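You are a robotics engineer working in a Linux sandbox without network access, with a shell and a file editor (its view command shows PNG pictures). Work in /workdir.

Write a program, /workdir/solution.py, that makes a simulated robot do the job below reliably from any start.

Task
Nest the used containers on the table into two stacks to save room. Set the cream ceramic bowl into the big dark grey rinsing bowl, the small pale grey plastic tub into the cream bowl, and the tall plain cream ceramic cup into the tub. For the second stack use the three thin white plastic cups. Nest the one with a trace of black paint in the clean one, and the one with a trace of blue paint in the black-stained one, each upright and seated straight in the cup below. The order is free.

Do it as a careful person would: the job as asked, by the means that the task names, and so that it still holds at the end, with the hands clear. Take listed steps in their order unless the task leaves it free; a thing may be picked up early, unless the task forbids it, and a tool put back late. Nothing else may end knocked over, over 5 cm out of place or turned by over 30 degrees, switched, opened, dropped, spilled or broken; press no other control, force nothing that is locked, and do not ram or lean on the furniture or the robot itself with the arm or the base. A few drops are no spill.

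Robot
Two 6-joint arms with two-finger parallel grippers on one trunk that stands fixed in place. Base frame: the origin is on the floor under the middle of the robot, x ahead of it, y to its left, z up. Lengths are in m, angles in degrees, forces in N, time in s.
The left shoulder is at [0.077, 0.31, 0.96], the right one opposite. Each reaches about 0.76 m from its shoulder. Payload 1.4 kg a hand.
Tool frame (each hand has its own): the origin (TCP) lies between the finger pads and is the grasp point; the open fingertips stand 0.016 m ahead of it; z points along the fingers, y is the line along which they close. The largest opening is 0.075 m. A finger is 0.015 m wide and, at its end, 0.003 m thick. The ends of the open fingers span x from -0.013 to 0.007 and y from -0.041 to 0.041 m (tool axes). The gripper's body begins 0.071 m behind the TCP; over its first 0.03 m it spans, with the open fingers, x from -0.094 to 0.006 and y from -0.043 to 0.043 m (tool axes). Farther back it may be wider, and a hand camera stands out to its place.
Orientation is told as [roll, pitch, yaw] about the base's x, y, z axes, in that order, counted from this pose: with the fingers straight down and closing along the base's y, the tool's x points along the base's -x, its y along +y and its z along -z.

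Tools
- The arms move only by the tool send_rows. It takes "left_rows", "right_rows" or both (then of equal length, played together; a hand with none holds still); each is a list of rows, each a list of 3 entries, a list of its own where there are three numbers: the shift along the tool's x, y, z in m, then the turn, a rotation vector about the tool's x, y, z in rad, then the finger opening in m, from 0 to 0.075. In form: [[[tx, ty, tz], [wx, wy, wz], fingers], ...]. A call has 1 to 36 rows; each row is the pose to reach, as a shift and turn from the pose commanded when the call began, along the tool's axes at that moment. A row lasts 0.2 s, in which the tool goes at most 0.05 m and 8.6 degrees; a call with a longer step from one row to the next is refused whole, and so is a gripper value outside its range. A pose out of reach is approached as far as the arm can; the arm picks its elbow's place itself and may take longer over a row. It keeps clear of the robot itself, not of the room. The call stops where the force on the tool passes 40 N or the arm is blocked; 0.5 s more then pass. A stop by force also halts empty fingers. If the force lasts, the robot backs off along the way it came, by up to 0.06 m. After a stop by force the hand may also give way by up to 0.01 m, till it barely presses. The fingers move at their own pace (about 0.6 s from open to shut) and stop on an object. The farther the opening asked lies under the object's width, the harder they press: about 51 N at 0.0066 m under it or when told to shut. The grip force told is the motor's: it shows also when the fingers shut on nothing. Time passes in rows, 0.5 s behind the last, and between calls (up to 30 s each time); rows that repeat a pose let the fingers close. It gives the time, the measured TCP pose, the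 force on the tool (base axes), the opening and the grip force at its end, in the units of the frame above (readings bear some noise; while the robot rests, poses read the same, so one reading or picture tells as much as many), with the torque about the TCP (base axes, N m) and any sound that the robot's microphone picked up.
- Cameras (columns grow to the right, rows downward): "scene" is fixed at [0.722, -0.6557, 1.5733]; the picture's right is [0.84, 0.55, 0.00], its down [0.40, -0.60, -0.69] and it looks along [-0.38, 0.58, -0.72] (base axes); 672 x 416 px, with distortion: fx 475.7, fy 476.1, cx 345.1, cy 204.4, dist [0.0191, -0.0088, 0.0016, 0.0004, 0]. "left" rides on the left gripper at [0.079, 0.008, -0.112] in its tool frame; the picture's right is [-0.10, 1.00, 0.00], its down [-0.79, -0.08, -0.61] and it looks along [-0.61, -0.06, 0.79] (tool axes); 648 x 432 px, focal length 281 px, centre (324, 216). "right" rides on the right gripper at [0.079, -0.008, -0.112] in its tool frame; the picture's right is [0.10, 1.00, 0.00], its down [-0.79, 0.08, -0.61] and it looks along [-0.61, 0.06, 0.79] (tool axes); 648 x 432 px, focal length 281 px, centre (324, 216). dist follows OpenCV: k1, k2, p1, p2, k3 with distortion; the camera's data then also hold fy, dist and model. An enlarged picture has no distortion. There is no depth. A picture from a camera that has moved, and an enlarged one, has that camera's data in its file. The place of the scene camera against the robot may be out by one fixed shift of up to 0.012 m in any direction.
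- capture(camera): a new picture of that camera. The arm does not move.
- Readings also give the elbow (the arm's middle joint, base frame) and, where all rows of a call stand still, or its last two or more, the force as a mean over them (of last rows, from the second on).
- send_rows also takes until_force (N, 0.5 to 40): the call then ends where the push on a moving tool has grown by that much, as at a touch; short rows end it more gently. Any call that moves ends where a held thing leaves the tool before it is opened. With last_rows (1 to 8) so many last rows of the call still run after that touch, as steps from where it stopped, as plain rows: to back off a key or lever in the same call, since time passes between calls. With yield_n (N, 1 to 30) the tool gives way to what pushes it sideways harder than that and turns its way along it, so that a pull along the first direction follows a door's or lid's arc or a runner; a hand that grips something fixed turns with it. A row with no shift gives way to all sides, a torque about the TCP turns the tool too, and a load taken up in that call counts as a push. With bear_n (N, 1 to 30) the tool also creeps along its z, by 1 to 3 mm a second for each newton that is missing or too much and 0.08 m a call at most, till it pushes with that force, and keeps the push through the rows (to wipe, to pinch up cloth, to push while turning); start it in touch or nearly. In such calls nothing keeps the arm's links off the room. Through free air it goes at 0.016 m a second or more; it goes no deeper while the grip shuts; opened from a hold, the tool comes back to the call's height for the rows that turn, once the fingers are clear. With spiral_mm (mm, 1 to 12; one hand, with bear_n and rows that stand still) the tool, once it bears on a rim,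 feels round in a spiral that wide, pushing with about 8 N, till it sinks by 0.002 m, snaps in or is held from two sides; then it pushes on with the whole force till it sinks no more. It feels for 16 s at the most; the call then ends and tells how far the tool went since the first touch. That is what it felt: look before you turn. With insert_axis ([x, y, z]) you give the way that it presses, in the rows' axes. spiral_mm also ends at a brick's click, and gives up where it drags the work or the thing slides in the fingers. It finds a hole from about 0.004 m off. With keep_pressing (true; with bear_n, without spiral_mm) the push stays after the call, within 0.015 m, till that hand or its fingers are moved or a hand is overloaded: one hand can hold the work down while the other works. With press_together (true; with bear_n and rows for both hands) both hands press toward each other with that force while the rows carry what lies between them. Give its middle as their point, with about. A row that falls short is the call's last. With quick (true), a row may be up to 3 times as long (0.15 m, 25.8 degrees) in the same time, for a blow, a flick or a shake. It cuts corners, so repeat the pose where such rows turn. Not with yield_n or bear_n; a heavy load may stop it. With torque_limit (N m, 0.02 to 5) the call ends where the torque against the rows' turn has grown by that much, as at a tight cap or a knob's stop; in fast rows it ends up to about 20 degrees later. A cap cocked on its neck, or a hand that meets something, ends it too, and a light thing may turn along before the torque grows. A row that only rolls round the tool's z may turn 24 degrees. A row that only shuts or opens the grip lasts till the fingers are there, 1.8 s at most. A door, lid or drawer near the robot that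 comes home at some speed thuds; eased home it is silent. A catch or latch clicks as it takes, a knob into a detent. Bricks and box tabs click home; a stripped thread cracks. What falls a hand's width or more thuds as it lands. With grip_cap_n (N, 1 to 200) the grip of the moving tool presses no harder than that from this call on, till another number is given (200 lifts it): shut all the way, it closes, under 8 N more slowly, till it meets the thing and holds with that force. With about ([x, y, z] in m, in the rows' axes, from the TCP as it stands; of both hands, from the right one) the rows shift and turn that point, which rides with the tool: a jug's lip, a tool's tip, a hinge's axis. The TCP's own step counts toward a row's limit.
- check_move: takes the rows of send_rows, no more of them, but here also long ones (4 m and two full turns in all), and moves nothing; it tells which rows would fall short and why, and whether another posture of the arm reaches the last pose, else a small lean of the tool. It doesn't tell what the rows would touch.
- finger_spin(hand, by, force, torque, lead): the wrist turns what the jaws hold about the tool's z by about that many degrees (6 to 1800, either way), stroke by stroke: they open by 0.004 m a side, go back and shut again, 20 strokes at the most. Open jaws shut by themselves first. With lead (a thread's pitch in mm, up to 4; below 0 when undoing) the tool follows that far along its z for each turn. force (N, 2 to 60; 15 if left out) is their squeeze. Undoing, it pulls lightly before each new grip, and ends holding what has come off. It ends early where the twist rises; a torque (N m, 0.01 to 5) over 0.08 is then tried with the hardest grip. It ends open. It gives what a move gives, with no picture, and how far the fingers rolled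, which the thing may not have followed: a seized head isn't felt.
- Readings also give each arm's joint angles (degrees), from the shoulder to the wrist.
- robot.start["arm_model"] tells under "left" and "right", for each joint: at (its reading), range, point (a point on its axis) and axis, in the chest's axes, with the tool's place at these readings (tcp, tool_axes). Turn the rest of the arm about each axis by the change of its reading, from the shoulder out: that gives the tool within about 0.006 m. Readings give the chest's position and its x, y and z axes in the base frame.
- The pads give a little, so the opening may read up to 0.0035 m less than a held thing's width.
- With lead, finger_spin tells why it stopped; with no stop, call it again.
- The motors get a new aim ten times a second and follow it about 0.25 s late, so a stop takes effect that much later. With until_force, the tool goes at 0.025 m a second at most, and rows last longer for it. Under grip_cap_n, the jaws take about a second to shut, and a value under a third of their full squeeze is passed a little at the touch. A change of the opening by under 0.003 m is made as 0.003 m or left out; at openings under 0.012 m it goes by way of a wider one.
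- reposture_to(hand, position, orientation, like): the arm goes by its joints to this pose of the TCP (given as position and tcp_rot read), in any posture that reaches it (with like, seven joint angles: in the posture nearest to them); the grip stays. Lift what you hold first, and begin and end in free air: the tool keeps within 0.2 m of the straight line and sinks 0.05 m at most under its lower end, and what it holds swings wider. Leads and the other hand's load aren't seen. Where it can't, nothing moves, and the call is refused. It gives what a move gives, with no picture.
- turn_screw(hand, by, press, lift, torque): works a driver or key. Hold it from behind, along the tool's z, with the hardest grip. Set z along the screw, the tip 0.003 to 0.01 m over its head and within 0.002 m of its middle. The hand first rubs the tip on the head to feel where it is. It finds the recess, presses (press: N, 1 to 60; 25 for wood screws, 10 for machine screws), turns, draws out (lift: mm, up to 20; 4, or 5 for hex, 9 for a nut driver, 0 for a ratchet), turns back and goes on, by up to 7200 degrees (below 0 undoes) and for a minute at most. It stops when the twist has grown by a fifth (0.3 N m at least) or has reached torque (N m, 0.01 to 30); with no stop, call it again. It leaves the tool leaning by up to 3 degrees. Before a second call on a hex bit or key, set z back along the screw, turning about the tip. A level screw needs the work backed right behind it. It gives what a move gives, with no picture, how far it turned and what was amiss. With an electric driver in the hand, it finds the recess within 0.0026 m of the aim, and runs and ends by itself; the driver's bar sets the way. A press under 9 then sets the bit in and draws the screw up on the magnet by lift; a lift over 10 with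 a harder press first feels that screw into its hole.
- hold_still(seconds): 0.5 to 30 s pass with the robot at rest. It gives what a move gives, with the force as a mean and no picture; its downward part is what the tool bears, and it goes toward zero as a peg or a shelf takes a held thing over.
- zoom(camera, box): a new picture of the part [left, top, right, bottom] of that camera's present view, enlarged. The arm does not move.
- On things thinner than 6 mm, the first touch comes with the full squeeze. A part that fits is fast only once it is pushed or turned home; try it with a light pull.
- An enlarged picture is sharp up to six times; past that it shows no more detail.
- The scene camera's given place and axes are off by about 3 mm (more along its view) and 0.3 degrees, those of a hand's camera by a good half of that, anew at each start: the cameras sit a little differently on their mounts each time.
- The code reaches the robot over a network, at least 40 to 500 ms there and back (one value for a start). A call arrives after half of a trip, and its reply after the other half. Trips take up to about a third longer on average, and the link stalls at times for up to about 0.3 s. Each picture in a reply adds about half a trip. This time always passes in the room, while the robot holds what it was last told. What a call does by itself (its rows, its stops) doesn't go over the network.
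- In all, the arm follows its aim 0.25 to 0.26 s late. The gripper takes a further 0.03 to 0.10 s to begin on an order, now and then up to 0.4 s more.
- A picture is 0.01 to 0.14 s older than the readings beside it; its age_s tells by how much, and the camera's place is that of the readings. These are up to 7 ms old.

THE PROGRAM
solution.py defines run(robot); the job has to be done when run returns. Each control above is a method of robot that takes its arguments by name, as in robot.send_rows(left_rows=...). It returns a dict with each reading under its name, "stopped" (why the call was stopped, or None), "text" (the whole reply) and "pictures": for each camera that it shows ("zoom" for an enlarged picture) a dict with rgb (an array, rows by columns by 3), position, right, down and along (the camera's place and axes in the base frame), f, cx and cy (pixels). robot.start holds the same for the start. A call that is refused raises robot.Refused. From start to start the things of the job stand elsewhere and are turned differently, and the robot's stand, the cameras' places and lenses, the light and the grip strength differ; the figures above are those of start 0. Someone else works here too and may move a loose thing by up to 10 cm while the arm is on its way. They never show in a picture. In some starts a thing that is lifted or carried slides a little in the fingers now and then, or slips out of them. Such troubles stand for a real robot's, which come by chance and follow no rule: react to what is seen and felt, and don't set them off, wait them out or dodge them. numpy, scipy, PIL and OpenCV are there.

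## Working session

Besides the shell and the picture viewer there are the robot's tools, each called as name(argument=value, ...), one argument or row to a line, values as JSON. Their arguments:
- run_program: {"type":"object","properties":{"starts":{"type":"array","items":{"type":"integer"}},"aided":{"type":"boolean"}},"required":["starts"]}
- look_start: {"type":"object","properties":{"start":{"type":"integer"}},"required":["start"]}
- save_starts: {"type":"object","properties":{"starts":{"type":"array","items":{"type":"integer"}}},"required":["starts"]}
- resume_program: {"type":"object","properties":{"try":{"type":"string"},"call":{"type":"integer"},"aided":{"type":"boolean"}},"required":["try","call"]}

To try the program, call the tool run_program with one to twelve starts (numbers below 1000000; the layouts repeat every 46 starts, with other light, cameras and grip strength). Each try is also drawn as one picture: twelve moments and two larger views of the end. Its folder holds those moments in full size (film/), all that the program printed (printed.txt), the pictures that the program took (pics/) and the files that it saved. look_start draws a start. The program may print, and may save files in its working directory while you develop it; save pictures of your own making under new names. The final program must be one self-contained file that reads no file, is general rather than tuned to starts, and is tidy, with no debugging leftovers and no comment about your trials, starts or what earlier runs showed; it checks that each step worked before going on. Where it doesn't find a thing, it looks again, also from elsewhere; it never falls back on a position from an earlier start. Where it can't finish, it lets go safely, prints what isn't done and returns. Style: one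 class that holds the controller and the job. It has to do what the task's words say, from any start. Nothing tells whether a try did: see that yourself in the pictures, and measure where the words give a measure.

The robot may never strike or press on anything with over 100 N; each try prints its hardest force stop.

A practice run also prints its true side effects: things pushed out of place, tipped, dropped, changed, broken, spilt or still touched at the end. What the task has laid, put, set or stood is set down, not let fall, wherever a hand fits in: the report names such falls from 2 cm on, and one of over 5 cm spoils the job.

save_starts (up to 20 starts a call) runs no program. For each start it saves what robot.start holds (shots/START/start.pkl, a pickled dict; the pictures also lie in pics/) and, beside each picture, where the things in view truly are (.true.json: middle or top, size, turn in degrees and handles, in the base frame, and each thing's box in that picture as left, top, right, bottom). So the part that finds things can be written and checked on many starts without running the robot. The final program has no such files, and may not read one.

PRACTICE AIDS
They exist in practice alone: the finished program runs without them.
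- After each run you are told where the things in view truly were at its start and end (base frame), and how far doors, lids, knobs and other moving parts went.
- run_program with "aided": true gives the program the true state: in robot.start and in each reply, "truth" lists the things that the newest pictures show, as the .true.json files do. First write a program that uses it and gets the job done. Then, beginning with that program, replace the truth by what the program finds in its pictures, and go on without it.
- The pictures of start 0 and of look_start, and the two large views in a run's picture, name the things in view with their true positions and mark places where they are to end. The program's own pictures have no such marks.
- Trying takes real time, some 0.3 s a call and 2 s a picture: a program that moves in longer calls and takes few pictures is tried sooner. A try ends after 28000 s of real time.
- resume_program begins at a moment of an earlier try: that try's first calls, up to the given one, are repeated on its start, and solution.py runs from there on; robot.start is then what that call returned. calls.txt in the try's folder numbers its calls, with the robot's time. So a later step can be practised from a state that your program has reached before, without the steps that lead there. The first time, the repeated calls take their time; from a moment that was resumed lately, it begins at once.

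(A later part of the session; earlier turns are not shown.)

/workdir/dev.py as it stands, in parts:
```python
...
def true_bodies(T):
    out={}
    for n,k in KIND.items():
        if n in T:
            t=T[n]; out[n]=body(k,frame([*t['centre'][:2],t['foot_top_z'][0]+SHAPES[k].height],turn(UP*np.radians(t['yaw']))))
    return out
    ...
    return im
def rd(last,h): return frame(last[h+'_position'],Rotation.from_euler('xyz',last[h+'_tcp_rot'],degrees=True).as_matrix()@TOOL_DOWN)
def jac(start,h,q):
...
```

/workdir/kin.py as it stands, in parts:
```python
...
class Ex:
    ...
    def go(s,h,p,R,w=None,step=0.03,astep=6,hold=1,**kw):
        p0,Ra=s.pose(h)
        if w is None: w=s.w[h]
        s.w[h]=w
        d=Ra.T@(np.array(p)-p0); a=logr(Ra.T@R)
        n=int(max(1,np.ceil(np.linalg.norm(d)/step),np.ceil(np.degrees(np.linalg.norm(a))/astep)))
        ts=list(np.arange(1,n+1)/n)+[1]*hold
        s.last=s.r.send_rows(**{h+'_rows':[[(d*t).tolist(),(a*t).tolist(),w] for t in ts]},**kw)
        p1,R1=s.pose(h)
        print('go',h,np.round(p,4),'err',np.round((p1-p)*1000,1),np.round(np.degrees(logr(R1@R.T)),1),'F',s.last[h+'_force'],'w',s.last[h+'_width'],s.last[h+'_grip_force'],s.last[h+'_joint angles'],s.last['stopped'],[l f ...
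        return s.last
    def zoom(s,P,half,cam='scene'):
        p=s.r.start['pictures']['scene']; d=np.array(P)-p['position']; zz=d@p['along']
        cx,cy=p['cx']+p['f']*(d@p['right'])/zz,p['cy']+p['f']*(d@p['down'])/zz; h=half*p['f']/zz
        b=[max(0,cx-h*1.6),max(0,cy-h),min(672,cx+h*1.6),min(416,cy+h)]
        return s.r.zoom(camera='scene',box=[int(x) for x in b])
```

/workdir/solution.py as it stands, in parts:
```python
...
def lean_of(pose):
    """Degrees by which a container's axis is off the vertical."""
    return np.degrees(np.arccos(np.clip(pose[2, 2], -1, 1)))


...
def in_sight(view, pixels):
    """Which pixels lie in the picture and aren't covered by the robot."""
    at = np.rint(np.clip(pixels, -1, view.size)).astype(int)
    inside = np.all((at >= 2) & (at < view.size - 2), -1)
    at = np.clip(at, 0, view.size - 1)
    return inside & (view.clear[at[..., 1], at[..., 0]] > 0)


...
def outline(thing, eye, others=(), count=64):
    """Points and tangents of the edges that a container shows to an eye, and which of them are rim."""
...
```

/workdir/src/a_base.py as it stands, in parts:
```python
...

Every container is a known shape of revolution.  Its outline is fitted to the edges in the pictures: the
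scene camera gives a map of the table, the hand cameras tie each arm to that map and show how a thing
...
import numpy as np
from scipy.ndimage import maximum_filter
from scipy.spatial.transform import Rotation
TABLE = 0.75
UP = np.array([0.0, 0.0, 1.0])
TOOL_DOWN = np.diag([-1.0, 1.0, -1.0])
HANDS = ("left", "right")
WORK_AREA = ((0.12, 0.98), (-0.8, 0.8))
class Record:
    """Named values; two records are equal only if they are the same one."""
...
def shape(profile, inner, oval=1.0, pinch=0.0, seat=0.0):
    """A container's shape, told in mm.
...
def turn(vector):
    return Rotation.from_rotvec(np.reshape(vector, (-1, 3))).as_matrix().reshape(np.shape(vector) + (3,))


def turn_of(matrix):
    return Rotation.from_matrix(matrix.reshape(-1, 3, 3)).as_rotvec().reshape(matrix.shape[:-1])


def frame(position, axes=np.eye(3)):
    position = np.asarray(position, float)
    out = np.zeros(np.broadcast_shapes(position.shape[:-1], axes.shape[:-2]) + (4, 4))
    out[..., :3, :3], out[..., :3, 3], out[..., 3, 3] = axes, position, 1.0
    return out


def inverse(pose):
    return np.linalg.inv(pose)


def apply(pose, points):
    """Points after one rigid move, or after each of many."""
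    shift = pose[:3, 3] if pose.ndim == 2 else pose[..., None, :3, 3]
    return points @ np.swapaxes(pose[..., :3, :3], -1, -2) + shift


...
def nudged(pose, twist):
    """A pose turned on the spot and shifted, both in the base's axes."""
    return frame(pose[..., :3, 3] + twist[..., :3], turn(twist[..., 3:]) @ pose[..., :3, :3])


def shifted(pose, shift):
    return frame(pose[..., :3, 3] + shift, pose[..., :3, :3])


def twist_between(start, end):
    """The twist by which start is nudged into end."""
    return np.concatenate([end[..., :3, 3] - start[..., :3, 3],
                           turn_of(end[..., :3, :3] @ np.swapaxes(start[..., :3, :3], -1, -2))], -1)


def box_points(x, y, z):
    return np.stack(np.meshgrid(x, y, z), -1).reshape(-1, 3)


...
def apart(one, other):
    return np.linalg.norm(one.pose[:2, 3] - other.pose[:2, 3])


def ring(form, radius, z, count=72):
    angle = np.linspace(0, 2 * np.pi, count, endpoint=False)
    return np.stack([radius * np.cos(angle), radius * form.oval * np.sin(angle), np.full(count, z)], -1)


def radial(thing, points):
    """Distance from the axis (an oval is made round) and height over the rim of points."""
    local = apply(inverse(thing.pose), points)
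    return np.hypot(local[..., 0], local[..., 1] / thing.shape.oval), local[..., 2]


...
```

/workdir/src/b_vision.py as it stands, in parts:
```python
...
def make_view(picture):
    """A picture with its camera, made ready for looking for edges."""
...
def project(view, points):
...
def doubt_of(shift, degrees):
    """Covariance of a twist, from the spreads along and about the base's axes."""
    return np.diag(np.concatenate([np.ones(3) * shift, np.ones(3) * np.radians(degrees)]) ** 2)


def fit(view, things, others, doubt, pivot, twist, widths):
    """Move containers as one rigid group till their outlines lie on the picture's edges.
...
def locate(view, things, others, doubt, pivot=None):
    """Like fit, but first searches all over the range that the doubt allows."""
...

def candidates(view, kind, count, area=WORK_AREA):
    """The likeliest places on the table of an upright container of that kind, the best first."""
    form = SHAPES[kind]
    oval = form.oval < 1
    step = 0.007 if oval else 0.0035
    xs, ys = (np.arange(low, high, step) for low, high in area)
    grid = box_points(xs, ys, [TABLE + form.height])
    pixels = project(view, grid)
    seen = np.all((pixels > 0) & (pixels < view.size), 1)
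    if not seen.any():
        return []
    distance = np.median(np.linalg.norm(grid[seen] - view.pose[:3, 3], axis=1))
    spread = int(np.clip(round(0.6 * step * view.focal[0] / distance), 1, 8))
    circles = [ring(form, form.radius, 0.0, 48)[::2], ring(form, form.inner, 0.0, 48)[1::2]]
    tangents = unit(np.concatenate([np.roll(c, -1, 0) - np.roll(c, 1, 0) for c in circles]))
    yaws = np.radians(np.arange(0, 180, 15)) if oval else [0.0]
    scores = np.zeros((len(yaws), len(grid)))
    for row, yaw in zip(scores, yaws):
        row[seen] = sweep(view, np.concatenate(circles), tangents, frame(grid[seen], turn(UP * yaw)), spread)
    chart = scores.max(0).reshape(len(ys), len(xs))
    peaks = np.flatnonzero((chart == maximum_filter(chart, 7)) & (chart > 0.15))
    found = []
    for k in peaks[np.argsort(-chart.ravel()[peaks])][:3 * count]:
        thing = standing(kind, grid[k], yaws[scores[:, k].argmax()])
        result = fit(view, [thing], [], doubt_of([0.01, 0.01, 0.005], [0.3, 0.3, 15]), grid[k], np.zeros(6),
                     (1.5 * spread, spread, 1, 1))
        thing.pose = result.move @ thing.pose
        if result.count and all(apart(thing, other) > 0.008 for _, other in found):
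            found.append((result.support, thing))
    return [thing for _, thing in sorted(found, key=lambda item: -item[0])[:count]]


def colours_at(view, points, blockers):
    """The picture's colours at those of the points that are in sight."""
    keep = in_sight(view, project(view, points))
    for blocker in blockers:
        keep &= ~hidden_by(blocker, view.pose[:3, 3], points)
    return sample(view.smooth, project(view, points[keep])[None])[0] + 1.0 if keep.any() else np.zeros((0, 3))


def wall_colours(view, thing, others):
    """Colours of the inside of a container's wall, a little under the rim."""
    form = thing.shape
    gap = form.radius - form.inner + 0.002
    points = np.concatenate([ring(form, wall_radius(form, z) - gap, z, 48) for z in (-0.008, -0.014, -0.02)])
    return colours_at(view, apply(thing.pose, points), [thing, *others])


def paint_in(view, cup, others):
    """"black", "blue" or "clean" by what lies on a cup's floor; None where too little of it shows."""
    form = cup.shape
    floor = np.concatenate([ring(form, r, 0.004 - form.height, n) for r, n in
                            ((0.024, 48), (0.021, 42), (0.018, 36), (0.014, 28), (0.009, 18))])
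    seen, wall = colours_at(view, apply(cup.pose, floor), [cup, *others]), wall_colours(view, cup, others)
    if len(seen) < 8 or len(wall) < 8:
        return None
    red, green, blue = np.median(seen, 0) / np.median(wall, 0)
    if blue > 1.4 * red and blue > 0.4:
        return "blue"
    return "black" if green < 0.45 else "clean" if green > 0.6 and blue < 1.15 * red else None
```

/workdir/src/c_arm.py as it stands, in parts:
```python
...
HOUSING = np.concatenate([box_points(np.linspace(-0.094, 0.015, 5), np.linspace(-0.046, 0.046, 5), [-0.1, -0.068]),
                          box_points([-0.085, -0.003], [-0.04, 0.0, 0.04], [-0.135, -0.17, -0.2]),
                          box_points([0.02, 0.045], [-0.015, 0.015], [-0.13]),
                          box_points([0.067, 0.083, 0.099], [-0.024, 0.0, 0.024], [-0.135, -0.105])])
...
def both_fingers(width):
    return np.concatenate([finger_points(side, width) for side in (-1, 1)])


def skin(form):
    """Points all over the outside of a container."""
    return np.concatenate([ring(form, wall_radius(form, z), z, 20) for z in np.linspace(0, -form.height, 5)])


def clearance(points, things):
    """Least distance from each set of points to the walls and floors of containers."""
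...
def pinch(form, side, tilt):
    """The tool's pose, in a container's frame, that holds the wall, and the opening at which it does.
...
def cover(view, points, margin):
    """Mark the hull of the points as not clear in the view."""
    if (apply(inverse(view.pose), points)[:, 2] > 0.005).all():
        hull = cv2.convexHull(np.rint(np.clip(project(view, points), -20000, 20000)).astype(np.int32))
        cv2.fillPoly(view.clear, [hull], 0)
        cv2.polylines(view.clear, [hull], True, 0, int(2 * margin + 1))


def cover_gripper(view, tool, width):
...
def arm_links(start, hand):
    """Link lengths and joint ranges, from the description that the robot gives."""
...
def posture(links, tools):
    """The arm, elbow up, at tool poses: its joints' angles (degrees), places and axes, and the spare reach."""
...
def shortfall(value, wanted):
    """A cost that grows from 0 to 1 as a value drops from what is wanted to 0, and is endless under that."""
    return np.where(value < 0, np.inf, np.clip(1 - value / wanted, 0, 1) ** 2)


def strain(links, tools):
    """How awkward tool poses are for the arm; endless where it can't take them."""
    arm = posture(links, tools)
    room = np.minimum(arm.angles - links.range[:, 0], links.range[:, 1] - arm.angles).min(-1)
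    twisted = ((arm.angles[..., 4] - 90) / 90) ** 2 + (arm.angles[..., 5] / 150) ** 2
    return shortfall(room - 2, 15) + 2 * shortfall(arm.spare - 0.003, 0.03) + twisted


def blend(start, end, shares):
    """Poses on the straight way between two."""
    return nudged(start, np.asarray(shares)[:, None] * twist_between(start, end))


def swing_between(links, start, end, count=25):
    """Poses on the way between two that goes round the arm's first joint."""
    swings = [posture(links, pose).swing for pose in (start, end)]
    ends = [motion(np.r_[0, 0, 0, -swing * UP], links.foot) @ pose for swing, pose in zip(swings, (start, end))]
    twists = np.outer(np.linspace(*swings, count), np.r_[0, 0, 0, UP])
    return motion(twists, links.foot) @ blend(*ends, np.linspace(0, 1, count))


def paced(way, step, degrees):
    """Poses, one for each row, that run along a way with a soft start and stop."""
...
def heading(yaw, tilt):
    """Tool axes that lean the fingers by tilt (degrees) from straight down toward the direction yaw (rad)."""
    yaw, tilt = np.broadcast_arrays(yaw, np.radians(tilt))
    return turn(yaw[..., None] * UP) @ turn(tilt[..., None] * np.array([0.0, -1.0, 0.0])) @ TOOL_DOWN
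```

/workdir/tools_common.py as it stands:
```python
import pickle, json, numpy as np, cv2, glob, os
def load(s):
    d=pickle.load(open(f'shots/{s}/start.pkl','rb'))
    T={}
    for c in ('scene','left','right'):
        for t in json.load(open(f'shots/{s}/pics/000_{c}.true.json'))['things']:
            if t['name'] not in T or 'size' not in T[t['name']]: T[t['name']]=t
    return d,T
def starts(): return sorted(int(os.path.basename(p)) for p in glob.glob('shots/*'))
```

```bash
cd /workdir && cat > src/d_head.py <<'E'


# ------------------------------------------------------------------------------------------ the controller

NEEDED = ("basin", "bowl", "tub", "mug", "cup", "cup", "cup")
# Spread of what the readings don't tell: six joint offsets, a shift of the whole arm, and a local rest.
LOCAL_ERROR = doubt_of(0.002, 0.45)
ARM_ERROR = block_diag(np.diag(np.radians([0.4, 0.4, 1.0, 3.5, 2.0, 3.0]) ** 2), np.eye(3) * 0.012 ** 2, LOCAL_ERROR)
APPROACH_OPENING = 0.03
RELEASE_GAP = 0.011
LOWEST = TABLE + 0.032
TRAVEL_HEIGHT = TABLE + 0.17
# Metres and degrees for each row.
BRISK, CAREFUL, GENTLE = (0.036, 6.5), (0.022, 5.0), (0.008, 2.5)


class Setback(Exception):
    """A step didn't turn out as it should."""


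class Nester:
    """Drives the two arms and does the job."""

    def __init__(self, robot):
        self.robot = robot
        self.last = robot.start
        self.things = []
        self.scene_shift = np.zeros(3)
        self.arms = [self.make_arm(hand) for hand in HANDS]

    def make_arm(self, hand):
        arm = Record(hand=hand, links=arm_links(self.last, hand), opening=0.075, load=None, grip=None,
                     error=np.zeros(len(ARM_ERROR)), doubt=ARM_ERROR.copy(), tied=False, parked=False)
        arm.seen_at = self.reading(arm)
        arm.mount = inverse(arm.seen_at) @ make_view(self.last["pictures"][hand]).pose
        return arm

    # ------------------------------------------------------------------------------- where the hands are

    def reading(self, arm):
        axes = Rotation.from_euler("xyz", self.last[arm.hand + "_tcp_rot"], degrees=True).as_matrix()
        return frame(self.last[arm.hand + "_position"], axes @ TOOL_DOWN)

    def width(self, arm):
        return self.last[arm.hand + "_width"]

    @staticmethod
    def nearness(arm, readings):
        """How much of the local error that was seen last still holds at these poses."""
        twist = twist_between(arm.seen_at, readings)
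        return np.exp(-np.linalg.norm(twist[..., :3], axis=-1) / 0.2 - np.linalg.norm(twist[..., 3:], axis=-1))

    def error_slopes(self, arm, readings):
        """The twist of the tool that each of the arm's errors makes."""
        joints = posture(arm.links, readings)
        swung = np.concatenate([np.cross(joints.axes, readings[..., None, :3, 3] - joints.places), joints.axes], -1)
        shift = np.broadcast_to(np.eye(6, 3), readings.shape[:-2] + (6, 3))
        local = self.nearness(arm, readings)[..., None, None] * np.eye(6)
        return np.concatenate([np.swapaxes(swung, -1, -2), shift, local], -1)

    def on_map(self, arm, readings):
        return nudged(readings, self.error_slopes(arm, readings) @ arm.error)

    def as_read(self, arm, tools):
        """What the arm would read with its tool at these poses on the map."""
        readings = tools
        for _ in range(3):
            readings = nudged(tools, -self.error_slopes(arm, readings) @ arm.error)
        return readings

    def tool(self, arm):
        return self.on_map(arm, self.reading(arm))

    # --------------------------------------------------------------------------------------------- moving

    def send(self, arm, readings, **options):
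        """Play poses as rows.  They count from where the tool is read, so its lag is made up for."""
        origin = self.reading(arm)
        arm.parked = False
        for first in range(0, len(readings), 36):
            part = readings[first:first + 36]
            steps = inverse(origin) @ part
            rows = [[step[:3, 3].tolist(), turn_of(step[:3, :3]).tolist(), float(arm.opening)] for step in steps]
            self.last = self.robot.send_rows(**{arm.hand + "_rows": rows}, **options)
            if arm.load:
                arm.load.pose = self.tool(arm) @ arm.grip
            if self.last["stopped"]:
                return self.last["stopped"]
            origin = part[-1]
        return None

    def follow(self, arm, way, pace, **options):
        """Go along poses on the map; gives the reason if the move was stopped."""
        readings = np.concatenate([[self.reading(arm)], self.as_read(arm, np.array(way))])
        return self.send(arm, paced(readings, *pace), **options)

    def settle(self, arm, goal, tolerance=0.001, tries=4):
        """Correct small misses, which the joints' friction leaves."""
        for _ in range(tries):
            miss = twist_between(self.tool(arm), goal)
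            if np.linalg.norm(miss[:3]) < tolerance and np.linalg.norm(miss[3:]) < 10 * tolerance:
                break
            self.follow(arm, [goal], GENTLE)

    def open_to(self, arm, opening, rows=2, **options):
        arm.opening = opening
        self.send(arm, np.array([self.reading(arm)] * rows), **options)

    def within_reach(self, arm, tools):
        """The poses, drawn toward the arm where they lie beyond its reach."""
        for _ in range(3):
            joints = posture(arm.links, self.as_read(arm, tools))
            tools = shifted(tools, joints.outward * np.minimum(joints.spare - 0.006, 0)[..., None])
        return tools

    def standing_things(self, *but):
        held = [arm.load for arm in self.arms]
        return [thing for thing in self.things if thing not in held and thing not in but]

    def routes(self, arm, start, goal):
        """Ways between two poses, each as legs up, across and down; the lowest come first."""
        middle = swing_between(arm.links, start, goal, 3)[1]
        outward = posture(arm.links, middle).outward
        neutral = frame(arm.links.foot + 0.38 * outward, heading(np.arctan2(outward[1], outward[0]), 30.0))
        crossings = [swing_between(arm.links, start, goal)]
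        if not arm.load:
            crossings.append(np.concatenate([swing_between(arm.links, start, neutral, 13),
                                             swing_between(arm.links, neutral, goal, 13)]))
        far = np.linalg.norm(start[:2, 3] - goal[:2, 3]) > 0.15
        lowest = TRAVEL_HEIGHT if far and not arm.load else min(start[2, 3], goal[2, 3])
        for across in crossings:
            for height in lowest + np.arange(0, 0.15, 0.015):
                raised = shifted(across, np.maximum(height - across[:, 2, 3], 0)[:, None] * UP)
                raised = self.within_reach(arm, raised)
                yield [blend(start, raised[0], [0.5, 1]), raised, blend(raised[-1], goal, [0.5, 1])]

    def travel(self, arm, goal):
        """Go through free air to a pose, no higher than is needed to clear what stands on the way."""
        for other in self.arms:
            if other is not arm and not other.parked and not other.load:
                self.park(other)
        self.take_route(arm, goal)

    def take_route(self, arm, goal):
        points = np.concatenate([HOUSING, both_fingers(arm.opening)[::3]])
        if arm.load:
            points = np.concatenate([points, apply(arm.grip, skin(arm.load.shape))])
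        best, least = None, np.inf
        for legs in self.routes(arm, self.tool(arm), goal):
            swept = apply(legs[1], points)
            gaps = np.minimum(clearance(swept, self.standing_things()), swept[..., 2].min(-1) - TABLE - 0.02)
            unreachable = np.isinf(strain(arm.links, self.as_read(arm, legs[1][1:-1]))).sum()
            cost = max(0.024 - gaps.min(), 0) + 0.01 * unreachable
            if cost < least - 0.002:
                best, least = legs, cost
            if least < 0.002:
                break
        for leg in best:
            if np.abs(twist_between(self.tool(arm), leg[-1])).max() > 0.008:
                stopped = self.follow(arm, leg, CAREFUL if arm.load else BRISK)
                if stopped:
                    raise Setback(f"the {arm.hand} hand was stopped on its way: {stopped}")

    def park(self, arm):
        """Swing an arm aside, out of the way of the other one and of the scene camera."""
        yaw = -arm.links.sense * np.radians(75)
        place = arm.links.foot + [0.27 * np.cos(yaw), 0.27 * np.sin(yaw), 0.06]
        self.take_route(arm, self.on_map(arm, frame(place, heading(yaw, 5.0))))
        arm.parked = True
E
sed -i 's/^from scipy.ndimage import maximum_filter/from scipy.linalg import block_diag\nfrom scipy.ndimage import maximum_filter/' src/a_base.py
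cat > src/e_see.py <<'E'

    # --------------------------------------------------------------------------------------------- seeing

    def scene_view(self, box=None):
        if box is None:
            view = make_view(self.robot.capture(camera="scene")["pictures"]["scene"])
        else:
            view = make_view(self.robot.zoom(camera="scene", box=[int(v) for v in box])["pictures"]["zoom"])
        view.pose = shifted(view.pose, self.scene_shift)
        cube = box_points(*[[-0.028, 0.028]] * 3)
        for arm in self.arms:
            tool = self.tool(arm)
            cover_gripper(view, tool, self.width(arm))
            cover(view, apply(tool, HOUSING[HOUSING[:, 0] < 0.02]), 2)
            places = posture(arm.links, tool).places
            for one, other in zip(places[:4], places[1:5]):
                cover(view, np.concatenate([one + cube, other + cube]), 2)
        return view

    def close_up(self, point, radius):
        """An enlarged scene picture of what lies round a point; None where the camera doesn't see it."""
        whole = self.whole_scene
        middle = project(whole, point)
        if np.any(middle < 0) or np.any(middle > whole.size):
            return None
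        half = radius * whole.focal[0] / np.linalg.norm(point - whole.pose[:3, 3])
        half = np.clip(half / whole.size[1], 1 / 12, 1 / 2) * whole.size
        middle = np.clip(middle, half, whole.size - half)
        return self.scene_view(np.r_[middle - half, middle + half])

    def close_up_of(self, thing):
        return self.close_up(thing.pose[:3, 3] - UP * thing.shape.height / 3, thing.shape.radius + 0.03)

    def look(self, arm):
        """Take a picture with a hand's camera, and by it tie the arm to the map and check its load."""
        view = make_view(self.robot.capture(camera=arm.hand)["pictures"][arm.hand])
        reading = view.pose @ inverse(arm.mount)
        kept = np.r_[np.ones(9), np.full(6, min(self.nearness(arm, reading), 0.9))]
        arm.error, arm.doubt, arm.seen_at = arm.error * kept, arm.doubt * np.outer(kept, kept), reading
        arm.doubt[9:, 9:] += (1 - kept[-1] ** 2) * LOCAL_ERROR
        tool = self.on_map(arm, reading)
        view.pose = tool @ arm.mount
        cover_gripper(view, tool, self.width(arm))
        if arm.load:
            self.measure_grip(arm, view, tool)
        slopes = self.error_slopes(arm, reading)
        doubt = slopes @ arm.doubt @ slopes.T
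        held = [arm.load] if arm.load else []
        result = locate(view, self.standing_things(), held, doubt, tool[:3, 3])
        if result.support > (0.35 if arm.tied else 0.45) and result.count > (40 if arm.tied else 150):
            gain = arm.doubt @ slopes.T @ np.linalg.inv(doubt)
            arm.error = arm.error - gain @ result.twist
            arm.doubt = arm.doubt + gain @ (result.doubt - doubt) @ gain.T
            arm.tied = True
            tool = self.on_map(arm, reading)
            view.pose = tool @ arm.mount
        if arm.load:
            arm.load.pose = tool @ arm.grip
        view.result = result
        return view

    def measure_grip(self, arm, view, tool):
        """See how the load sits in the fingers."""
        arm.load.pose = tool @ arm.grip
        axes = block_diag(tool[:3, :3], tool[:3, :3])
        result = locate(view, [arm.load], [], axes @ doubt_of([0.004, 0.002, 0.004], [3, 6, 4]) @ axes.T, tool[:3, 3])
        view.grip_result = result
        arm.load_seen = result.support > 0.4
        if arm.load_seen:
            arm.load.pose = result.move @ arm.load.pose
            arm.grip = inverse(tool) @ arm.load.pose

    def stack_of(self, thing):
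        """A thing and all that stand in it."""
        return [thing] + [t for guest in self.things if guest.host is thing for t in self.stack_of(guest)]

    @staticmethod
    def base_of(thing):
        while thing.host:
            thing = thing.host
        return thing

    def check_place(self, view, thing):
        """Whether the view shows a thing's stack where the map has it (None if it can't tell); refines the map."""
        stack = self.stack_of(self.base_of(thing))
        others = [t for t in self.things if t not in stack]
        result = locate(view, stack, others, doubt_of([0.004, 0.004, 0.0015], [0.3, 0.3, 3]))
        view.place_result = result
        if result.count < 40:
            return None
        if result.support < 0.42:
            return False
        for member in stack:
            member.pose = result.move @ member.pose
        return True

    def viewpoint(self, point, distance=0.25, steepest=25, arms=None, around=0):
        """An arm and a pose from which its camera sees a point from high above."""
        best = None
        for arm in arms or self.arms:
            tilt, slant, yaw = box_points(np.arange(0, 61, 10), np.arange(steepest, 71, 5), [-25, -12, 0, 12, 25]).T
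            way = point - arm.links.foot
            bearing = np.arctan2(way[1], way[0]) + np.radians(yaw + around)
            sight = -(heading(bearing, slant)[..., 2])
            axes = heading(bearing, tilt)
            tools = frame(point + distance * sight - axes @ arm.mount[:3, 3], axes)
            off = slant - tilt
            cost = strain(arm.links, self.as_read(arm, tools)) + slant / 25 + ((off - 20) / 15) ** 2 \
                + np.where((off < 10) | (off > 40) | (tools[:, 2, 3] < TABLE + 0.135), np.inf, 0) + 0.3 * arm.parked
            if best is None or cost.min() < best[0]:
                best = cost.min(), arm, tools[cost.argmin()]
        if np.isinf(best[0]):
            return self.viewpoint(point, distance + 0.08, steepest, arms, around) if distance < 0.6 else None
        return best[1:]

    def look_at(self, point, **options):
        """Move a hand to where its camera sees a point, and look; None if no hand gets there."""
        found = self.viewpoint(point, **options)
        if found is None:
            return None
        arm, pose = found
        arm.opening = 0.075
        self.travel(arm, pose)
        return self.look(arm)

    def tie(self, arm):
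        """Find out an arm's errors from views of the whole map."""
        places = np.array([thing.pose[:3, 3] for thing in self.standing_things()])
        nearest = places[np.argsort(np.linalg.norm(places - arm.links.foot, axis=1))]
        for point, distance in ((nearest[:4].mean(0), 0.34), (nearest[:2].mean(0), 0.28), (places.mean(0), 0.4)):
            if not arm.tied:
                self.look_at(point, distance=distance, arms=[arm])
        if not arm.tied:
            raise Setback(f"the {arm.hand} hand's camera doesn't show the containers")

    # ------------------------------------------------------------------------------------------ searching

    def missing(self):
        kinds = list(NEEDED)
        for thing in self.things:
            kinds.remove(thing.kind)
        return kinds

    def has_room(self, guess):
        return all(apart(guess, t) > 0.9 * (guess.shape.radius * guess.shape.oval + t.shape.radius * t.shape.oval)
                   for t in self.standing_things())

    def identify(self, view, guess):
        """The support that a view gives to a guessed container, which it also refines; 0 if it is none."""
        result = locate(view, [guess], self.things, doubt_of([0.005, 0.005, 0.006], [0.3, 0.3, 8]))
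        guess.pose = result.move @ guess.pose
        if result.count < 60 or abs(guess.pose[2, 3] - TABLE - guess.shape.height) > 0.02:
            return 0.0
        return result.support if has_its_colour(view, guess, self.things) else 0.0

    def search(self, view, area=WORK_AREA, from_scene=True):
        """Put those of the missing containers on the map that a view shows."""
        guesses = [guess for kind in dict.fromkeys(self.missing())
                   for guess in candidates(view, kind, 2 + 2 * self.missing().count(kind), area, self.things)]
        for guess in sorted(guesses, key=lambda g: -g.support):
            if guess.kind in self.missing() and guess.support > 0.3 and self.has_room(guess):
                near = self.close_up_of(guess) if from_scene else view
                if near and self.identify(near, guess) > 0.55 and self.has_room(guess):
                    guess.seen_from = near
                    self.things.append(guess)

    def survey(self):
        """Make the map."""
        for arm in self.arms:
            self.park(arm)
        self.whole_scene = self.scene_view()
        self.search(self.whole_scene)
        if self.things:
            self.scene_shift = UP * np.median([TABLE + t.shape.height - t.pose[2, 3] for t in self.things])
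            self.whole_scene.pose = shifted(self.whole_scene.pose, self.scene_shift)
        for thing in self.things:
            view = thing.seen_from
            view.pose = shifted(view.pose, self.scene_shift)
            thing.pose = stood_up(shifted(thing.pose, self.scene_shift), thing.shape, view.pose[:3, 3])
            thing.paint = paint_in(view, thing, self.things) if thing.kind == "cup" else None
E
python3 - <<'E'
s=open('/workdir/src/b_vision.py').read()
s=s.replace("def candidates(view, kind, count, area=WORK_AREA):","def candidates(view, kind, count, area, known):")
s=s.replace('''    seen = np.all((pixels > 0) & (pixels < view.size), 1)
    if not seen.any():''','''    seen = np.all((pixels > 0) & (pixels < view.size), 1)
    for other in known:
        seen &= radial(other, grid)[0] > other.shape.radius
    if not seen.any():''')
s=s.replace("fit(view, [thing], [], doubt_of([0.01, 0.01, 0.005]","fit(view, [thing], known, doubt_of([0.01, 0.01, 0.005]")
s=s.replace('''        thing.pose = result.move @ thing.pose
        if result.count and all(apart(thing, other) > 0.008 for _, other in found):
            found.append((result.support, thing))
    return [thing for _, thing in sorted(found, key=lambda item: -item[0])[:count]]''','''        thing.pose, thing.support = result.move @ thing.pose, result.support
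        if result.count and all(apart(thing, other) > 0.008 for other in found):
            found.append(thing)
    return sorted(found, key=lambda thing: -thing.support)[:count]''')
s=s.replace('''def candidates(''','''def stood_up(pose, form, eye):
    """A pose that was seen from an eye, slid along the line of sight till it stands upright on the table."""
    share = (TABLE + form.height - eye[2]) / (pose[2, 3] - eye[2])
    return frame(eye + share * (pose[:3, 3] - eye), turn(UP * np.arctan2(pose[1, 0], pose[0, 0])))


def candidates(''')
s=s.replace('''def paint_in(''','''def has_its_colour(view, thing, others):
    """Whether a container is as plain, as bright and as warm in tone against the table as its kind is."""
    form = thing.shape
    around = np.concatenate([ring(form, form.radius + gap, -form.height, 48) for gap in (0.02, 0.035, 0.05)])
    table, wall = colours_at(view, apply(thing.pose, around), [thing, *others]), wall_colours(view, thing, others)
    if len(table) < 10 or len(wall) < 10:
        return False
    red, green, blue = np.median(wall, 0) / np.median(table, 0)
    warmth, mottle = np.log(red / blue), np.log(wall[:, 0] / wall[:, 2]).std()
    if thing.kind == "basin":
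        return green < 0.6
    return mottle < 0.06 and green > 0.5 and (warmth > 0.05 if thing.kind in ("bowl", "mug") else abs(warmth) < 0.08)


def paint_in(''')
open('/workdir/src/b_vision.py','w').write(s)
E
cat > src/f_job.py <<'E'

    # ------------------------------------------------------------------------------------------- planning

    def risk(self, arm, tools, opening, things):
        """The cost of tool poses: strain on the arm, and nearness of the gripper to things and to the table."""
        cost = strain(arm.links, self.as_read(arm, tools))
        able = np.isfinite(cost)
        housing, fingers = apply(tools[able], HOUSING), apply(tools[able], both_fingers(opening))
        cost[able] += 4 * shortfall(clearance(housing, things) - 0.006, 0.025) \
            + 4 * shortfall(housing[..., 2].min(-1) - LOWEST, 0.02) \
            + 2 * shortfall(clearance(fingers, things) - 0.0005, 0.012)
        return cost

    @staticmethod
    def spun(pose, count=72):
        """A container's pose, turned about its own axis in even steps."""
        return pose @ frame(np.zeros(3), turn(np.outer(np.linspace(0, 2 * np.pi, count, endpoint=False), UP)))

    @staticmethod
    def seat(thing, host):
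        """The pose of a thing that stands in its host."""
        foot = apply(host.pose, -UP * (host.shape.height - thing.shape.seat))
        return frame(foot + UP * thing.shape.height)

    def release_pose(self, thing, host):
        """The seat; or just over it, where the outer finger doesn't fit between the two walls."""
        pose = self.seat(thing, host)
        if thing.kind == host.kind:
            pose[2, 3] = host.pose[2, 3] + thing.shape.pinch + 0.003
        return pose

    def pick_costs(self, arm, thing, hold, width):
        tools = self.spun(thing.pose) @ hold
        cost = self.risk(arm, tools, width + APPROACH_OPENING, self.standing_things(thing))
        return tools, cost + 0.3 * strain(arm.links, self.as_read(arm, shifted(tools, 0.04 * UP)))

    def place_costs(self, arm, thing, host, hold, width):
        tools = self.spun(self.release_pose(thing, host)) @ hold
        cost = self.risk(arm, tools, width + RELEASE_GAP, self.standing_things(thing))
        return tools, cost + 0.5 * strain(arm.links, self.as_read(arm, shifted(tools, 0.07 * UP)))

    def plan(self, thing, host, arms=None):
        """The best pinch that serves both to lift a thing and to set it into its host."""
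        best = None
        for arm in arms or self.arms:
            for tilt in (20, 10, 30, 0, 40, 50, 55, 60, 65, 70):
                for side in (-1, 1):
                    cost = ((tilt - 20) / 30) ** 2 + 0.2 * arm.parked
                    if best and cost > best.cost:
                        continue
                    hold, width = pinch(thing.shape, side, tilt)
                    tools, picks = self.pick_costs(arm, thing, hold, width)
                    cost += picks.min()
                    if cost < (best.cost if best else np.inf):
                        cost += self.place_costs(arm, thing, host, hold, width)[1].min()
                    if cost < (best.cost if best else np.inf):
                        best = Record(cost=cost, arm=arm, width=width, tilt=tilt, side=side,
                                      hold=inverse(thing.pose) @ tools[picks.argmin()])
        return best

    # --------------------------------------------------------------------------------- picking and placing

    def pick(self, plan, thing):
        arm, form = plan.arm, thing.shape
        arm.opening = plan.width + APPROACH_OPENING
        above = UP * (form.pinch + 0.014)
        grasp = thing.pose @ plan.hold
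        self.travel(arm, shifted(grasp, above + 0.015 * UP - 0.06 * grasp[:3, 2]))
        if not self.check_place(self.look(arm), thing):
            raise Setback("not there")
        self.follow(arm, [shifted(thing.pose @ plan.hold, above)], CAREFUL)
        self.settle(arm, shifted(thing.pose @ plan.hold, above), 0.003)
        if not self.check_place(self.look(arm), thing):
            raise Setback("not there")
        grasp = thing.pose @ plan.hold
        self.follow(arm, [shifted(grasp, UP * form.pinch / 2)], GENTLE)
        self.settle(arm, grasp)
        self.look(arm)
        self.open_to(arm, 0.0, 5)
        arm.load, arm.grip = thing, inverse(self.tool(arm)) @ thing.pose
        thing.host = None
        self.look(arm)
        self.follow(arm, [self.within_reach(arm, shifted(self.tool(arm), 0.04 * UP))], GENTLE)
        self.look(arm)

    def place(self, arm, host):
        thing = arm.load
        tools, costs = self.place_costs(arm, thing, host, inverse(arm.grip), self.width(arm))
        axes = (tools[costs.argmin()] @ arm.grip)[:3, :3]

        def goal(rise):
            return frame(self.release_pose(thing, host)[:3, 3] + rise * UP, axes) @ inverse(arm.grip)

        depth = host.pose[2, 3] - self.release_pose(thing, host)[2, 3] + thing.shape.height
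        self.travel(arm, goal(depth + 0.03))
        self.check_place(self.look(arm), host)
        self.settle(arm, goal(depth + 0.012), 0.002)
        self.check_place(self.look(arm), host)
        self.settle(arm, goal(depth + 0.004), 0.0015)
        for rise in (0.65 * depth, 0.3 * depth, 0.0):
            self.follow(arm, [goal(rise)], GENTLE)
            self.look(arm)
        self.settle(arm, goal(0.0), 0.0015, 2)
        arm.load = None
        self.open_to(arm, self.width(arm) + RELEASE_GAP, 3)
        thing.pose, thing.host = self.seat(thing, host), host
        self.follow(arm, [self.within_reach(arm, shifted(self.tool(arm), (thing.shape.pinch + 0.03) * UP))], GENTLE)
        self.look(arm)

    def nest(self, thing, host):
        plan = self.plan(thing, host)
        if not plan.arm.tied:
            self.tie(plan.arm)
            plan = self.plan(thing, host, [plan.arm])
        self.pick(plan, thing)
        self.place(plan.arm, host)

    def sort_cups(self):
        cups = [thing for thing in self.things if thing.kind == "cup"]
        for cup in cups:
            if cup.paint is None:
                arm, _ = self.viewpoint(cup.pose[:3, 3])
                if not arm.tied:
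                    self.tie(arm)
                view = self.look_at(cup.pose[:3, 3], arms=[arm])
                for other in cups:
                    if other.paint is None and self.check_place(view, other):
                        other.paint = paint_in(view, other, self.things)
        for cup in cups:
            cup.name = cup.paint

    def run(self):
        self.survey()
        self.sort_cups()
        named = {thing.name: thing for thing in self.things}
        for guest, host in (("black", "clean"), ("blue", "black"), ("bowl", "basin"), ("tub", "bowl"), ("mug", "tub")):
            self.nest(named[guest], named[host])
        for arm in self.arms:
            self.park(arm)


def run(robot):
    Nester(robot).run()
E
cat > offline_plan.py <<'E'
exec(open('/workdir/dev.py').read())
class Fake:
    def __init__(s,d): s.start=d
ROLE={'blank bowl':'bowl','grey rinsing bowl':'basin','shard tub':'tub','blank cup':'mug','black paint cup':'black','mixing cup':'clean','blue paint cup':'blue'}
for s in (list(map(int,sys.argv[1:])) or starts()):
    d,T=load(s); n=Nester(Fake(d)); B={ROLE[k]:v for k,v in true_bodies(T).items()}; n.things=list(B.values())
    out=[]; t0=time.time()
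    for g,h in (("black", "clean"), ("blue", "black"), ("bowl", "basin"), ("tub", "bowl"), ("mug", "tub")):
        p=n.plan(B[g],B[h])
        out.append('%s:%s'%(g,'NONE' if p is None else '%s t%d s%d c%.1f'%(p.arm.hand[0],p.tilt,p.side,p.cost)))
        B[g].pose=n.seat(B[g],B[h]); B[g].host=B[h]
    print(s,' | '.join(out),round(time.time()-t0,1))
E
python3 offline_plan.py
```

```text
0 black:r t20 s-1 c0.8 | blue:r t20 s-1 c0.8 | bowl:l t20 s-1 c1.3 | tub:l t20 s-1 c0.2 | mug:r t55 s1 c1.7 1.0
1 black:r t20 s1 c0.8 | blue:r t20 s1 c0.8 | bowl:l t20 s1 c1.3 | tub:l t20 s1 c0.2 | mug:r t60 s-1 c2.1 1.0
2 black:r t20 s-1 c0.8 | blue:r t20 s-1 c0.8 | bowl:l t20 s-1 c1.4 | tub:l t20 s-1 c0.2 | mug:r t55 s-1 c1.5 1.0
3 black:r t20 s-1 c0.8 | blue:r t20 s1 c0.8 | bowl:l t20 s-1 c1.4 | tub:l t20 s-1 c0.2 | mug:r t50 s-1 c1.1 0.8
4 black:r t20 s-1 c0.8 | blue:r t20 s1 c0.8 | bowl:l t20 s-1 c1.3 | tub:l t20 s-1 c0.2 | mug:r t40 s1 c0.5 1.0
5 black:r t20 s-1 c0.8 | blue:r t20 s-1 c0.8 | bowl:l t20 s1 c1.3 | tub:l t20 s-1 c0.3 | mug:r t60 s1 c3.9 1.0
6 black:r t20 s1 c0.8 | blue:r t20 s-1 c0.8 | bowl:l t20 s1 c1.4 | tub:NONE | mug:r t50 s1 c1.1 1.0
7 black:r t20 s-1 c0.8 | blue:r t20 s-1 c0.8 | bowl:l t20 s1 c1.3 | tub:l t20 s1 c0.3 | mug:NONE 0.9
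8 black:r t20 s-1 c0.8 | blue:r t20 s1 c0.8 | bowl:l t30 s1 c1.9 | tub:NONE | mug:r t50 s1 c1.1 1.0
9 black:r t20 s-1 c0.9 | blue:r t20 s1 c0.9 | bowl:l t20 s1 c1.3 | tub:l t20 s-1 c0.2 | mug:r t60 s1 c2.8 0.9
10 black:r t20 s-1 c0.8 | blue:r t20 s-1 c0.8 | bowl:l t20 s-1 c1.3 | tub:l t20 s1 c0.3 | mug:r t65 s1 c7.9 0.9
11 black:r t20 s1 c0.8 | blue:r t20 s-1 c0.8 | bowl:r t20 s1 c1.3 | tub:r t20 s1 c0.2 | mug:r t50 s-1 c1.1 1.1
12 black:r t20 s-1 c0.8 | blue:r t20 s-1 c0.8 | bowl:l t20 s-1 c1.3 | tub:l t20 s-1 c0.2 | mug:r t60 s1 c2.8 0.9
13 black:r t20 s-1 c0.8 | blue:r t20 s-1 c0.8 | bowl:l t20 s-1 c1.3 | tub:l t20 s-1 c0.2 | mug:r t60 s-1 c3.2 0.9
14 black:r t30 s1 c1.1 | blue:r t30 s1 c1.1 | bowl:l t20 s1 c1.3 | tub:l t20 s-1 c0.3 | mug:r t60 s1 c4.0 0.9
15 black:r t20 s1 c0.8 | blue:r t20 s-1 c0.8 | bowl:l t20 s-1 c1.3 | tub:l t20 s1 c0.3 | mug:r t50 s1 c1.2 0.8
16 black:r t20 s-1 c0.8 | blue:r t20 s-1 c0.8 | bowl:l t20 s-1 c1.3 | tub:l t20 s1 c0.2 | mug:r t40 s-1 c0.5 0.8
17 black:r t20 s1 c0.8 | blue:r t20 s1 c0.8 | bowl:l t20 s-1 c1.7 | tub:l t40 s1 c0.8 | mug:r t60 s-1 c2.6 0.9
18 black:r t20 s-1 c0.8 | blue:r t20 s-1 c0.8 | bowl:l t20 s1 c1.3 | tub:l t20 s-1 c0.2 | mug:r t50 s-1 c1.1 0.9
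19 black:r t20 s1 c0.8 | blue:r t20 s-1 c0.8 | bowl:l t20 s-1 c1.3 | tub:l t30 s-1 c0.4 | mug:r t60 s-1 c3.1 0.9
```

```bash
cd /workdir && cat > src/z_dev.py <<'E'


# ============================================================================================ DEV HARNESS
import pickle, traceback, time, inspect
np.set_printoptions(suppress=True, linewidth=200, precision=1)
ROLE = {'blank bowl': 'bowl', 'grey rinsing bowl': 'basin', 'shard tub': 'tub', 'blank cup': 'mug',
        'black paint cup': 'black', 'mixing cup': 'clean', 'blue paint cup': 'blue'}


class Tap:
    def __init__(self, robot):
        self.robot, self.start, self.Refused, self.calls = robot, robot.start, robot.Refused, 0
        self.truth, self.picture = {}, None

    def __getattr__(self, name):
        def call(**kw):
            self.calls += 1
            reply = getattr(self.robot, name)(**kw)
            for t in reply.get('truth') or []:
                if t['name'] in ROLE and 'size' in t:
                    self.truth[ROLE[t['name']]] = (self.calls, t)
            if reply.get('pictures'):
                self.picture = list(reply['pictures'].values())[0]
            if name == 'send_rows':
                extra = [l for l in reply['text'].split('\n') if any(w in l.lower() for w in ('reach', 'sound', 'heard', 'thud', 'slid', 'left the', 'blocked'))]
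                if reply['stopped'] or extra:
                    print('   !! call', self.calls, reply['stopped'], extra)
            return reply
        return call


class Dev(Nester):
    shots = 0
    log = []

    def where(self):
        return next((f.function + ':' + str(f.lineno) for f in inspect.stack()[2:] if f.function not in ('look', 'where')), '')

    def truth_line(self):
        out = []
        for t in self.things:
            if t.name in self.robot.truth and self.robot.truth[t.name][0] == self.robot.calls:
                x = self.robot.truth[t.name][1]
                if x['tilt'] or x['foot_top_z'][0] > 0.7505 or t in [a.load for a in self.arms]:
                    out.append('%s@%s z%.3f t%d' % (t.name, np.array(x['centre'][:2]) * 1000, x['foot_top_z'][0], x['tilt']))
        return ' '.join(out)

    def draw(self, view, label):
        im = np.ascontiguousarray(view.rgb[:, :, ::-1].astype(np.uint8))
        im[view.clear == 0] = (im[view.clear == 0] * 0.8 + np.array([40, 0, 0])).astype(np.uint8)
        for t in self.things:
            p, _, _ = outline(t, view.pose[:3, 3], self.things)
            px = project(view, p)
            for x, y in px[in_sight(view, px)]:
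                cv2.circle(im, (int(round(x)), int(round(y))), 1, (0, 0, 255) if t not in [a.load for a in self.arms] else (0, 200, 0), -1)
        cv2.putText(im, label, (4, 425), 0, 0.5, (0, 255, 255), 1)
        cv2.imwrite('v%03d.jpg' % self.robot.calls, im)

    def look(self, arm):
        before = self.tool(arm)
        grip = arm.grip
        state = pickle.dumps((self.things, self.arms))
        view = Nester.look(self, arm)
        change = twist_between(before, self.tool(arm))
        line = 'c%d t%.0f %s %s sup%.2f/%d d%s %s' % (self.robot.calls, self.last['clock'], arm.hand[0], self.where(), view.result.support, view.result.count, change[:3] * 1000, np.degrees(change[3:]))
        line += ' w%.1f g%.0f F%s' % (self.width(arm) * 1000, self.last[arm.hand + '_grip_force'], np.round(self.last[arm.hand + '_force']))
        if arm.load:
            g = twist_between(grip, arm.grip)
            line += ' | grip%.2f/%d %s %s lean%.1f z%.4f' % (view.grip_result.support, view.grip_result.count, g[:3] * 1000, np.degrees(g[3:]), lean_of(arm.load.pose), arm.load.pose[2, 3] - arm.load.shape.height)
        print(line, self.truth_line())
        self.draw(view, line[:40])
        self.log.append(dict(call=self.robot.calls, hand=arm.hand, picture=self.robot.picture, last={k: v for k, v in self.last.items() if k != 'pictures'}, state=state, truth=dict(self.robot.truth)))
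        return view

    def check_place(self, view, thing):
        before = thing.pose
        ok = Nester.check_place(self, view, thing)
        r = view.place_result
        print('     place', thing.name, ok, '%.2f/%d' % (r.support, r.count), twist_between(before, thing.pose)[:3] * 1000)
        return ok

    def plan(self, thing, host, *a, **k):
        p = Nester.plan(self, thing, host, *a, **k)
        print('PLAN', thing.name, host and host.name, p and (p.arm.hand, p.tilt, p.side, round(float(p.cost), 2)))
        return p

    def survey(self):
        Nester.survey(self)
        print('SURVEY dz%.1f' % (self.scene_shift[2] * 1000), [(t.kind, getattr(t, 'paint', None), np.round(t.pose[:2, 3] * 1000).tolist()) for t in self.things])
        self.draw(self.whole_scene, 'survey')


def run(robot):
    dev = Dev(Tap(robot))
    try:
        dev.run()
    except Exception:
        print('CRASH', traceback.format_exc())
    print('END t%.0f calls %d cpu %.0f' % (dev.last['clock'], dev.robot.calls, time.process_time()))
    pickle.dump(dev.log, open('log.pkl', 'wb'))
E
cat > build.sh <<'E'
#!/bin/bash
cd /workdir
if [ "$1" = final ]; then cat src/[a-y]_*.py > solution.py; else cat src/[a-z]_*.py > solution.py; fi
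python3 -c "import ast;ast.parse(open('solution.py').read())" && wc -l solution.py
E
chmod +x build.sh; ./build.sh
```

```text
1210 solution.py
```

run_program(
  starts=[0],
  aided=true,
)

```text
start 0: the program ran to its end; ended at 24 s after 14 calls; force stops 0; side effects: none; picture: runs/007_start0/film.png
truly, at the start (base frame, m): blank bowl middle [0.415, 0.238, 0.778], turned 136.0 degrees; grey rinsing bowl middle [0.399, 0.018, 0.782], turned -172.0 degrees; shard tub middle [0.58, 0.2, 0.78], turned -90.0 degrees; blank cup middle [0.722, -0.139, 0.795], turned 29.0 degrees; black paint cup middle [0.366, -0.374, 0.778], turned 39.0 degrees; mixing cup middle [0.384, -0.209, 0.778], turned -2.0 degrees; blue paint cup middle [0.506, -0.307, 0.778], turned 109.0 degrees
truly, at the end (base frame, m): blank bowl middle [0.415, 0.238, 0.778], turned 136.0 degrees; grey rinsing bowl middle [0.399, 0.018, 0.782], turned -172.0 degrees; shard tub middle [0.58, 0.2, 0.78], turned -90.0 degrees; blank cup middle [0.722, -0.139, 0.795], turned 29.0 degrees; black paint cup middle [0.366, -0.374, 0.778], turned 39.0 degrees; mixing cup middle [0.384, -0.209, 0.778], turned -2.0 degrees; blue paint cup middle [0.506, -0.307, 0.778], turned 109.0 degrees
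SURVEY dz0.1 [('cup', 'blue', [505.0, -306.0]), ('cup', 'clean', [383.0, -208.0]), ('cup', 'black', [365.0, -372.0]), ('basin', None, [398.0, 18.0]), ('mug', None, [720.0, -138.0]), ('bowl', None, [414.0, 239.0]), ('tub', None, [578.0, 201.0])]
PLAN black clean ('right', 20, -1, 1.01)
CRASH Traceback (most recent call last):
  File "solution.py", line 1206, in run
    dev.run()
    ~~~~~~~^^
  File "solution.py", line 1104, in run
    self.nest(named[guest], named[host])
    ~~~~~~~~~^^^^^^^^^^^^^^^^^^^^^^^^^^^
  File "solution.py", line 1080, in nest
    self.tie(plan.arm)
    ~~~~~~~~^^^^^^^^^^
  File "solution.py", line 919, in tie
    self.look_at(point, distance=distance, arms=[arm])
    ~~~~~~~~~~~~^^^^^^^^^^^^^^^^^^^^^^^^^^^^^^^^^^^^^^
  File "solution.py", line 911, in look_at
    return self.look(arm)
           ~~~~~~~~~^^^^^
  File "solution.py", line 1172, in look
    state = pickle.dumps((self.things, self.arms))
_pickle.PicklingError: Can't pickle <class '<run_path>.Record'>: import of module '<run_path>' failed

END t24 calls 14 cpu 8
```

```bash
cd /workdir && python3 - <<'E'
s=open('src/z_dev.py').read()
s=s.replace("state = pickle.dumps((self.things, self.arms))","state = dict(things=[(t.kind, t.name, t.pose.copy(), t.host and t.host.name) for t in self.things], load=arm.load and arm.load.name, grip=arm.grip, error=arm.error.copy(), doubt=arm.doubt.copy(), seen_at=arm.seen_at, mount=arm.mount, tied=arm.tied)")
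open('src/z_dev.py','w').write(s)
E
./build.sh
```

```text
1210 solution.py
```

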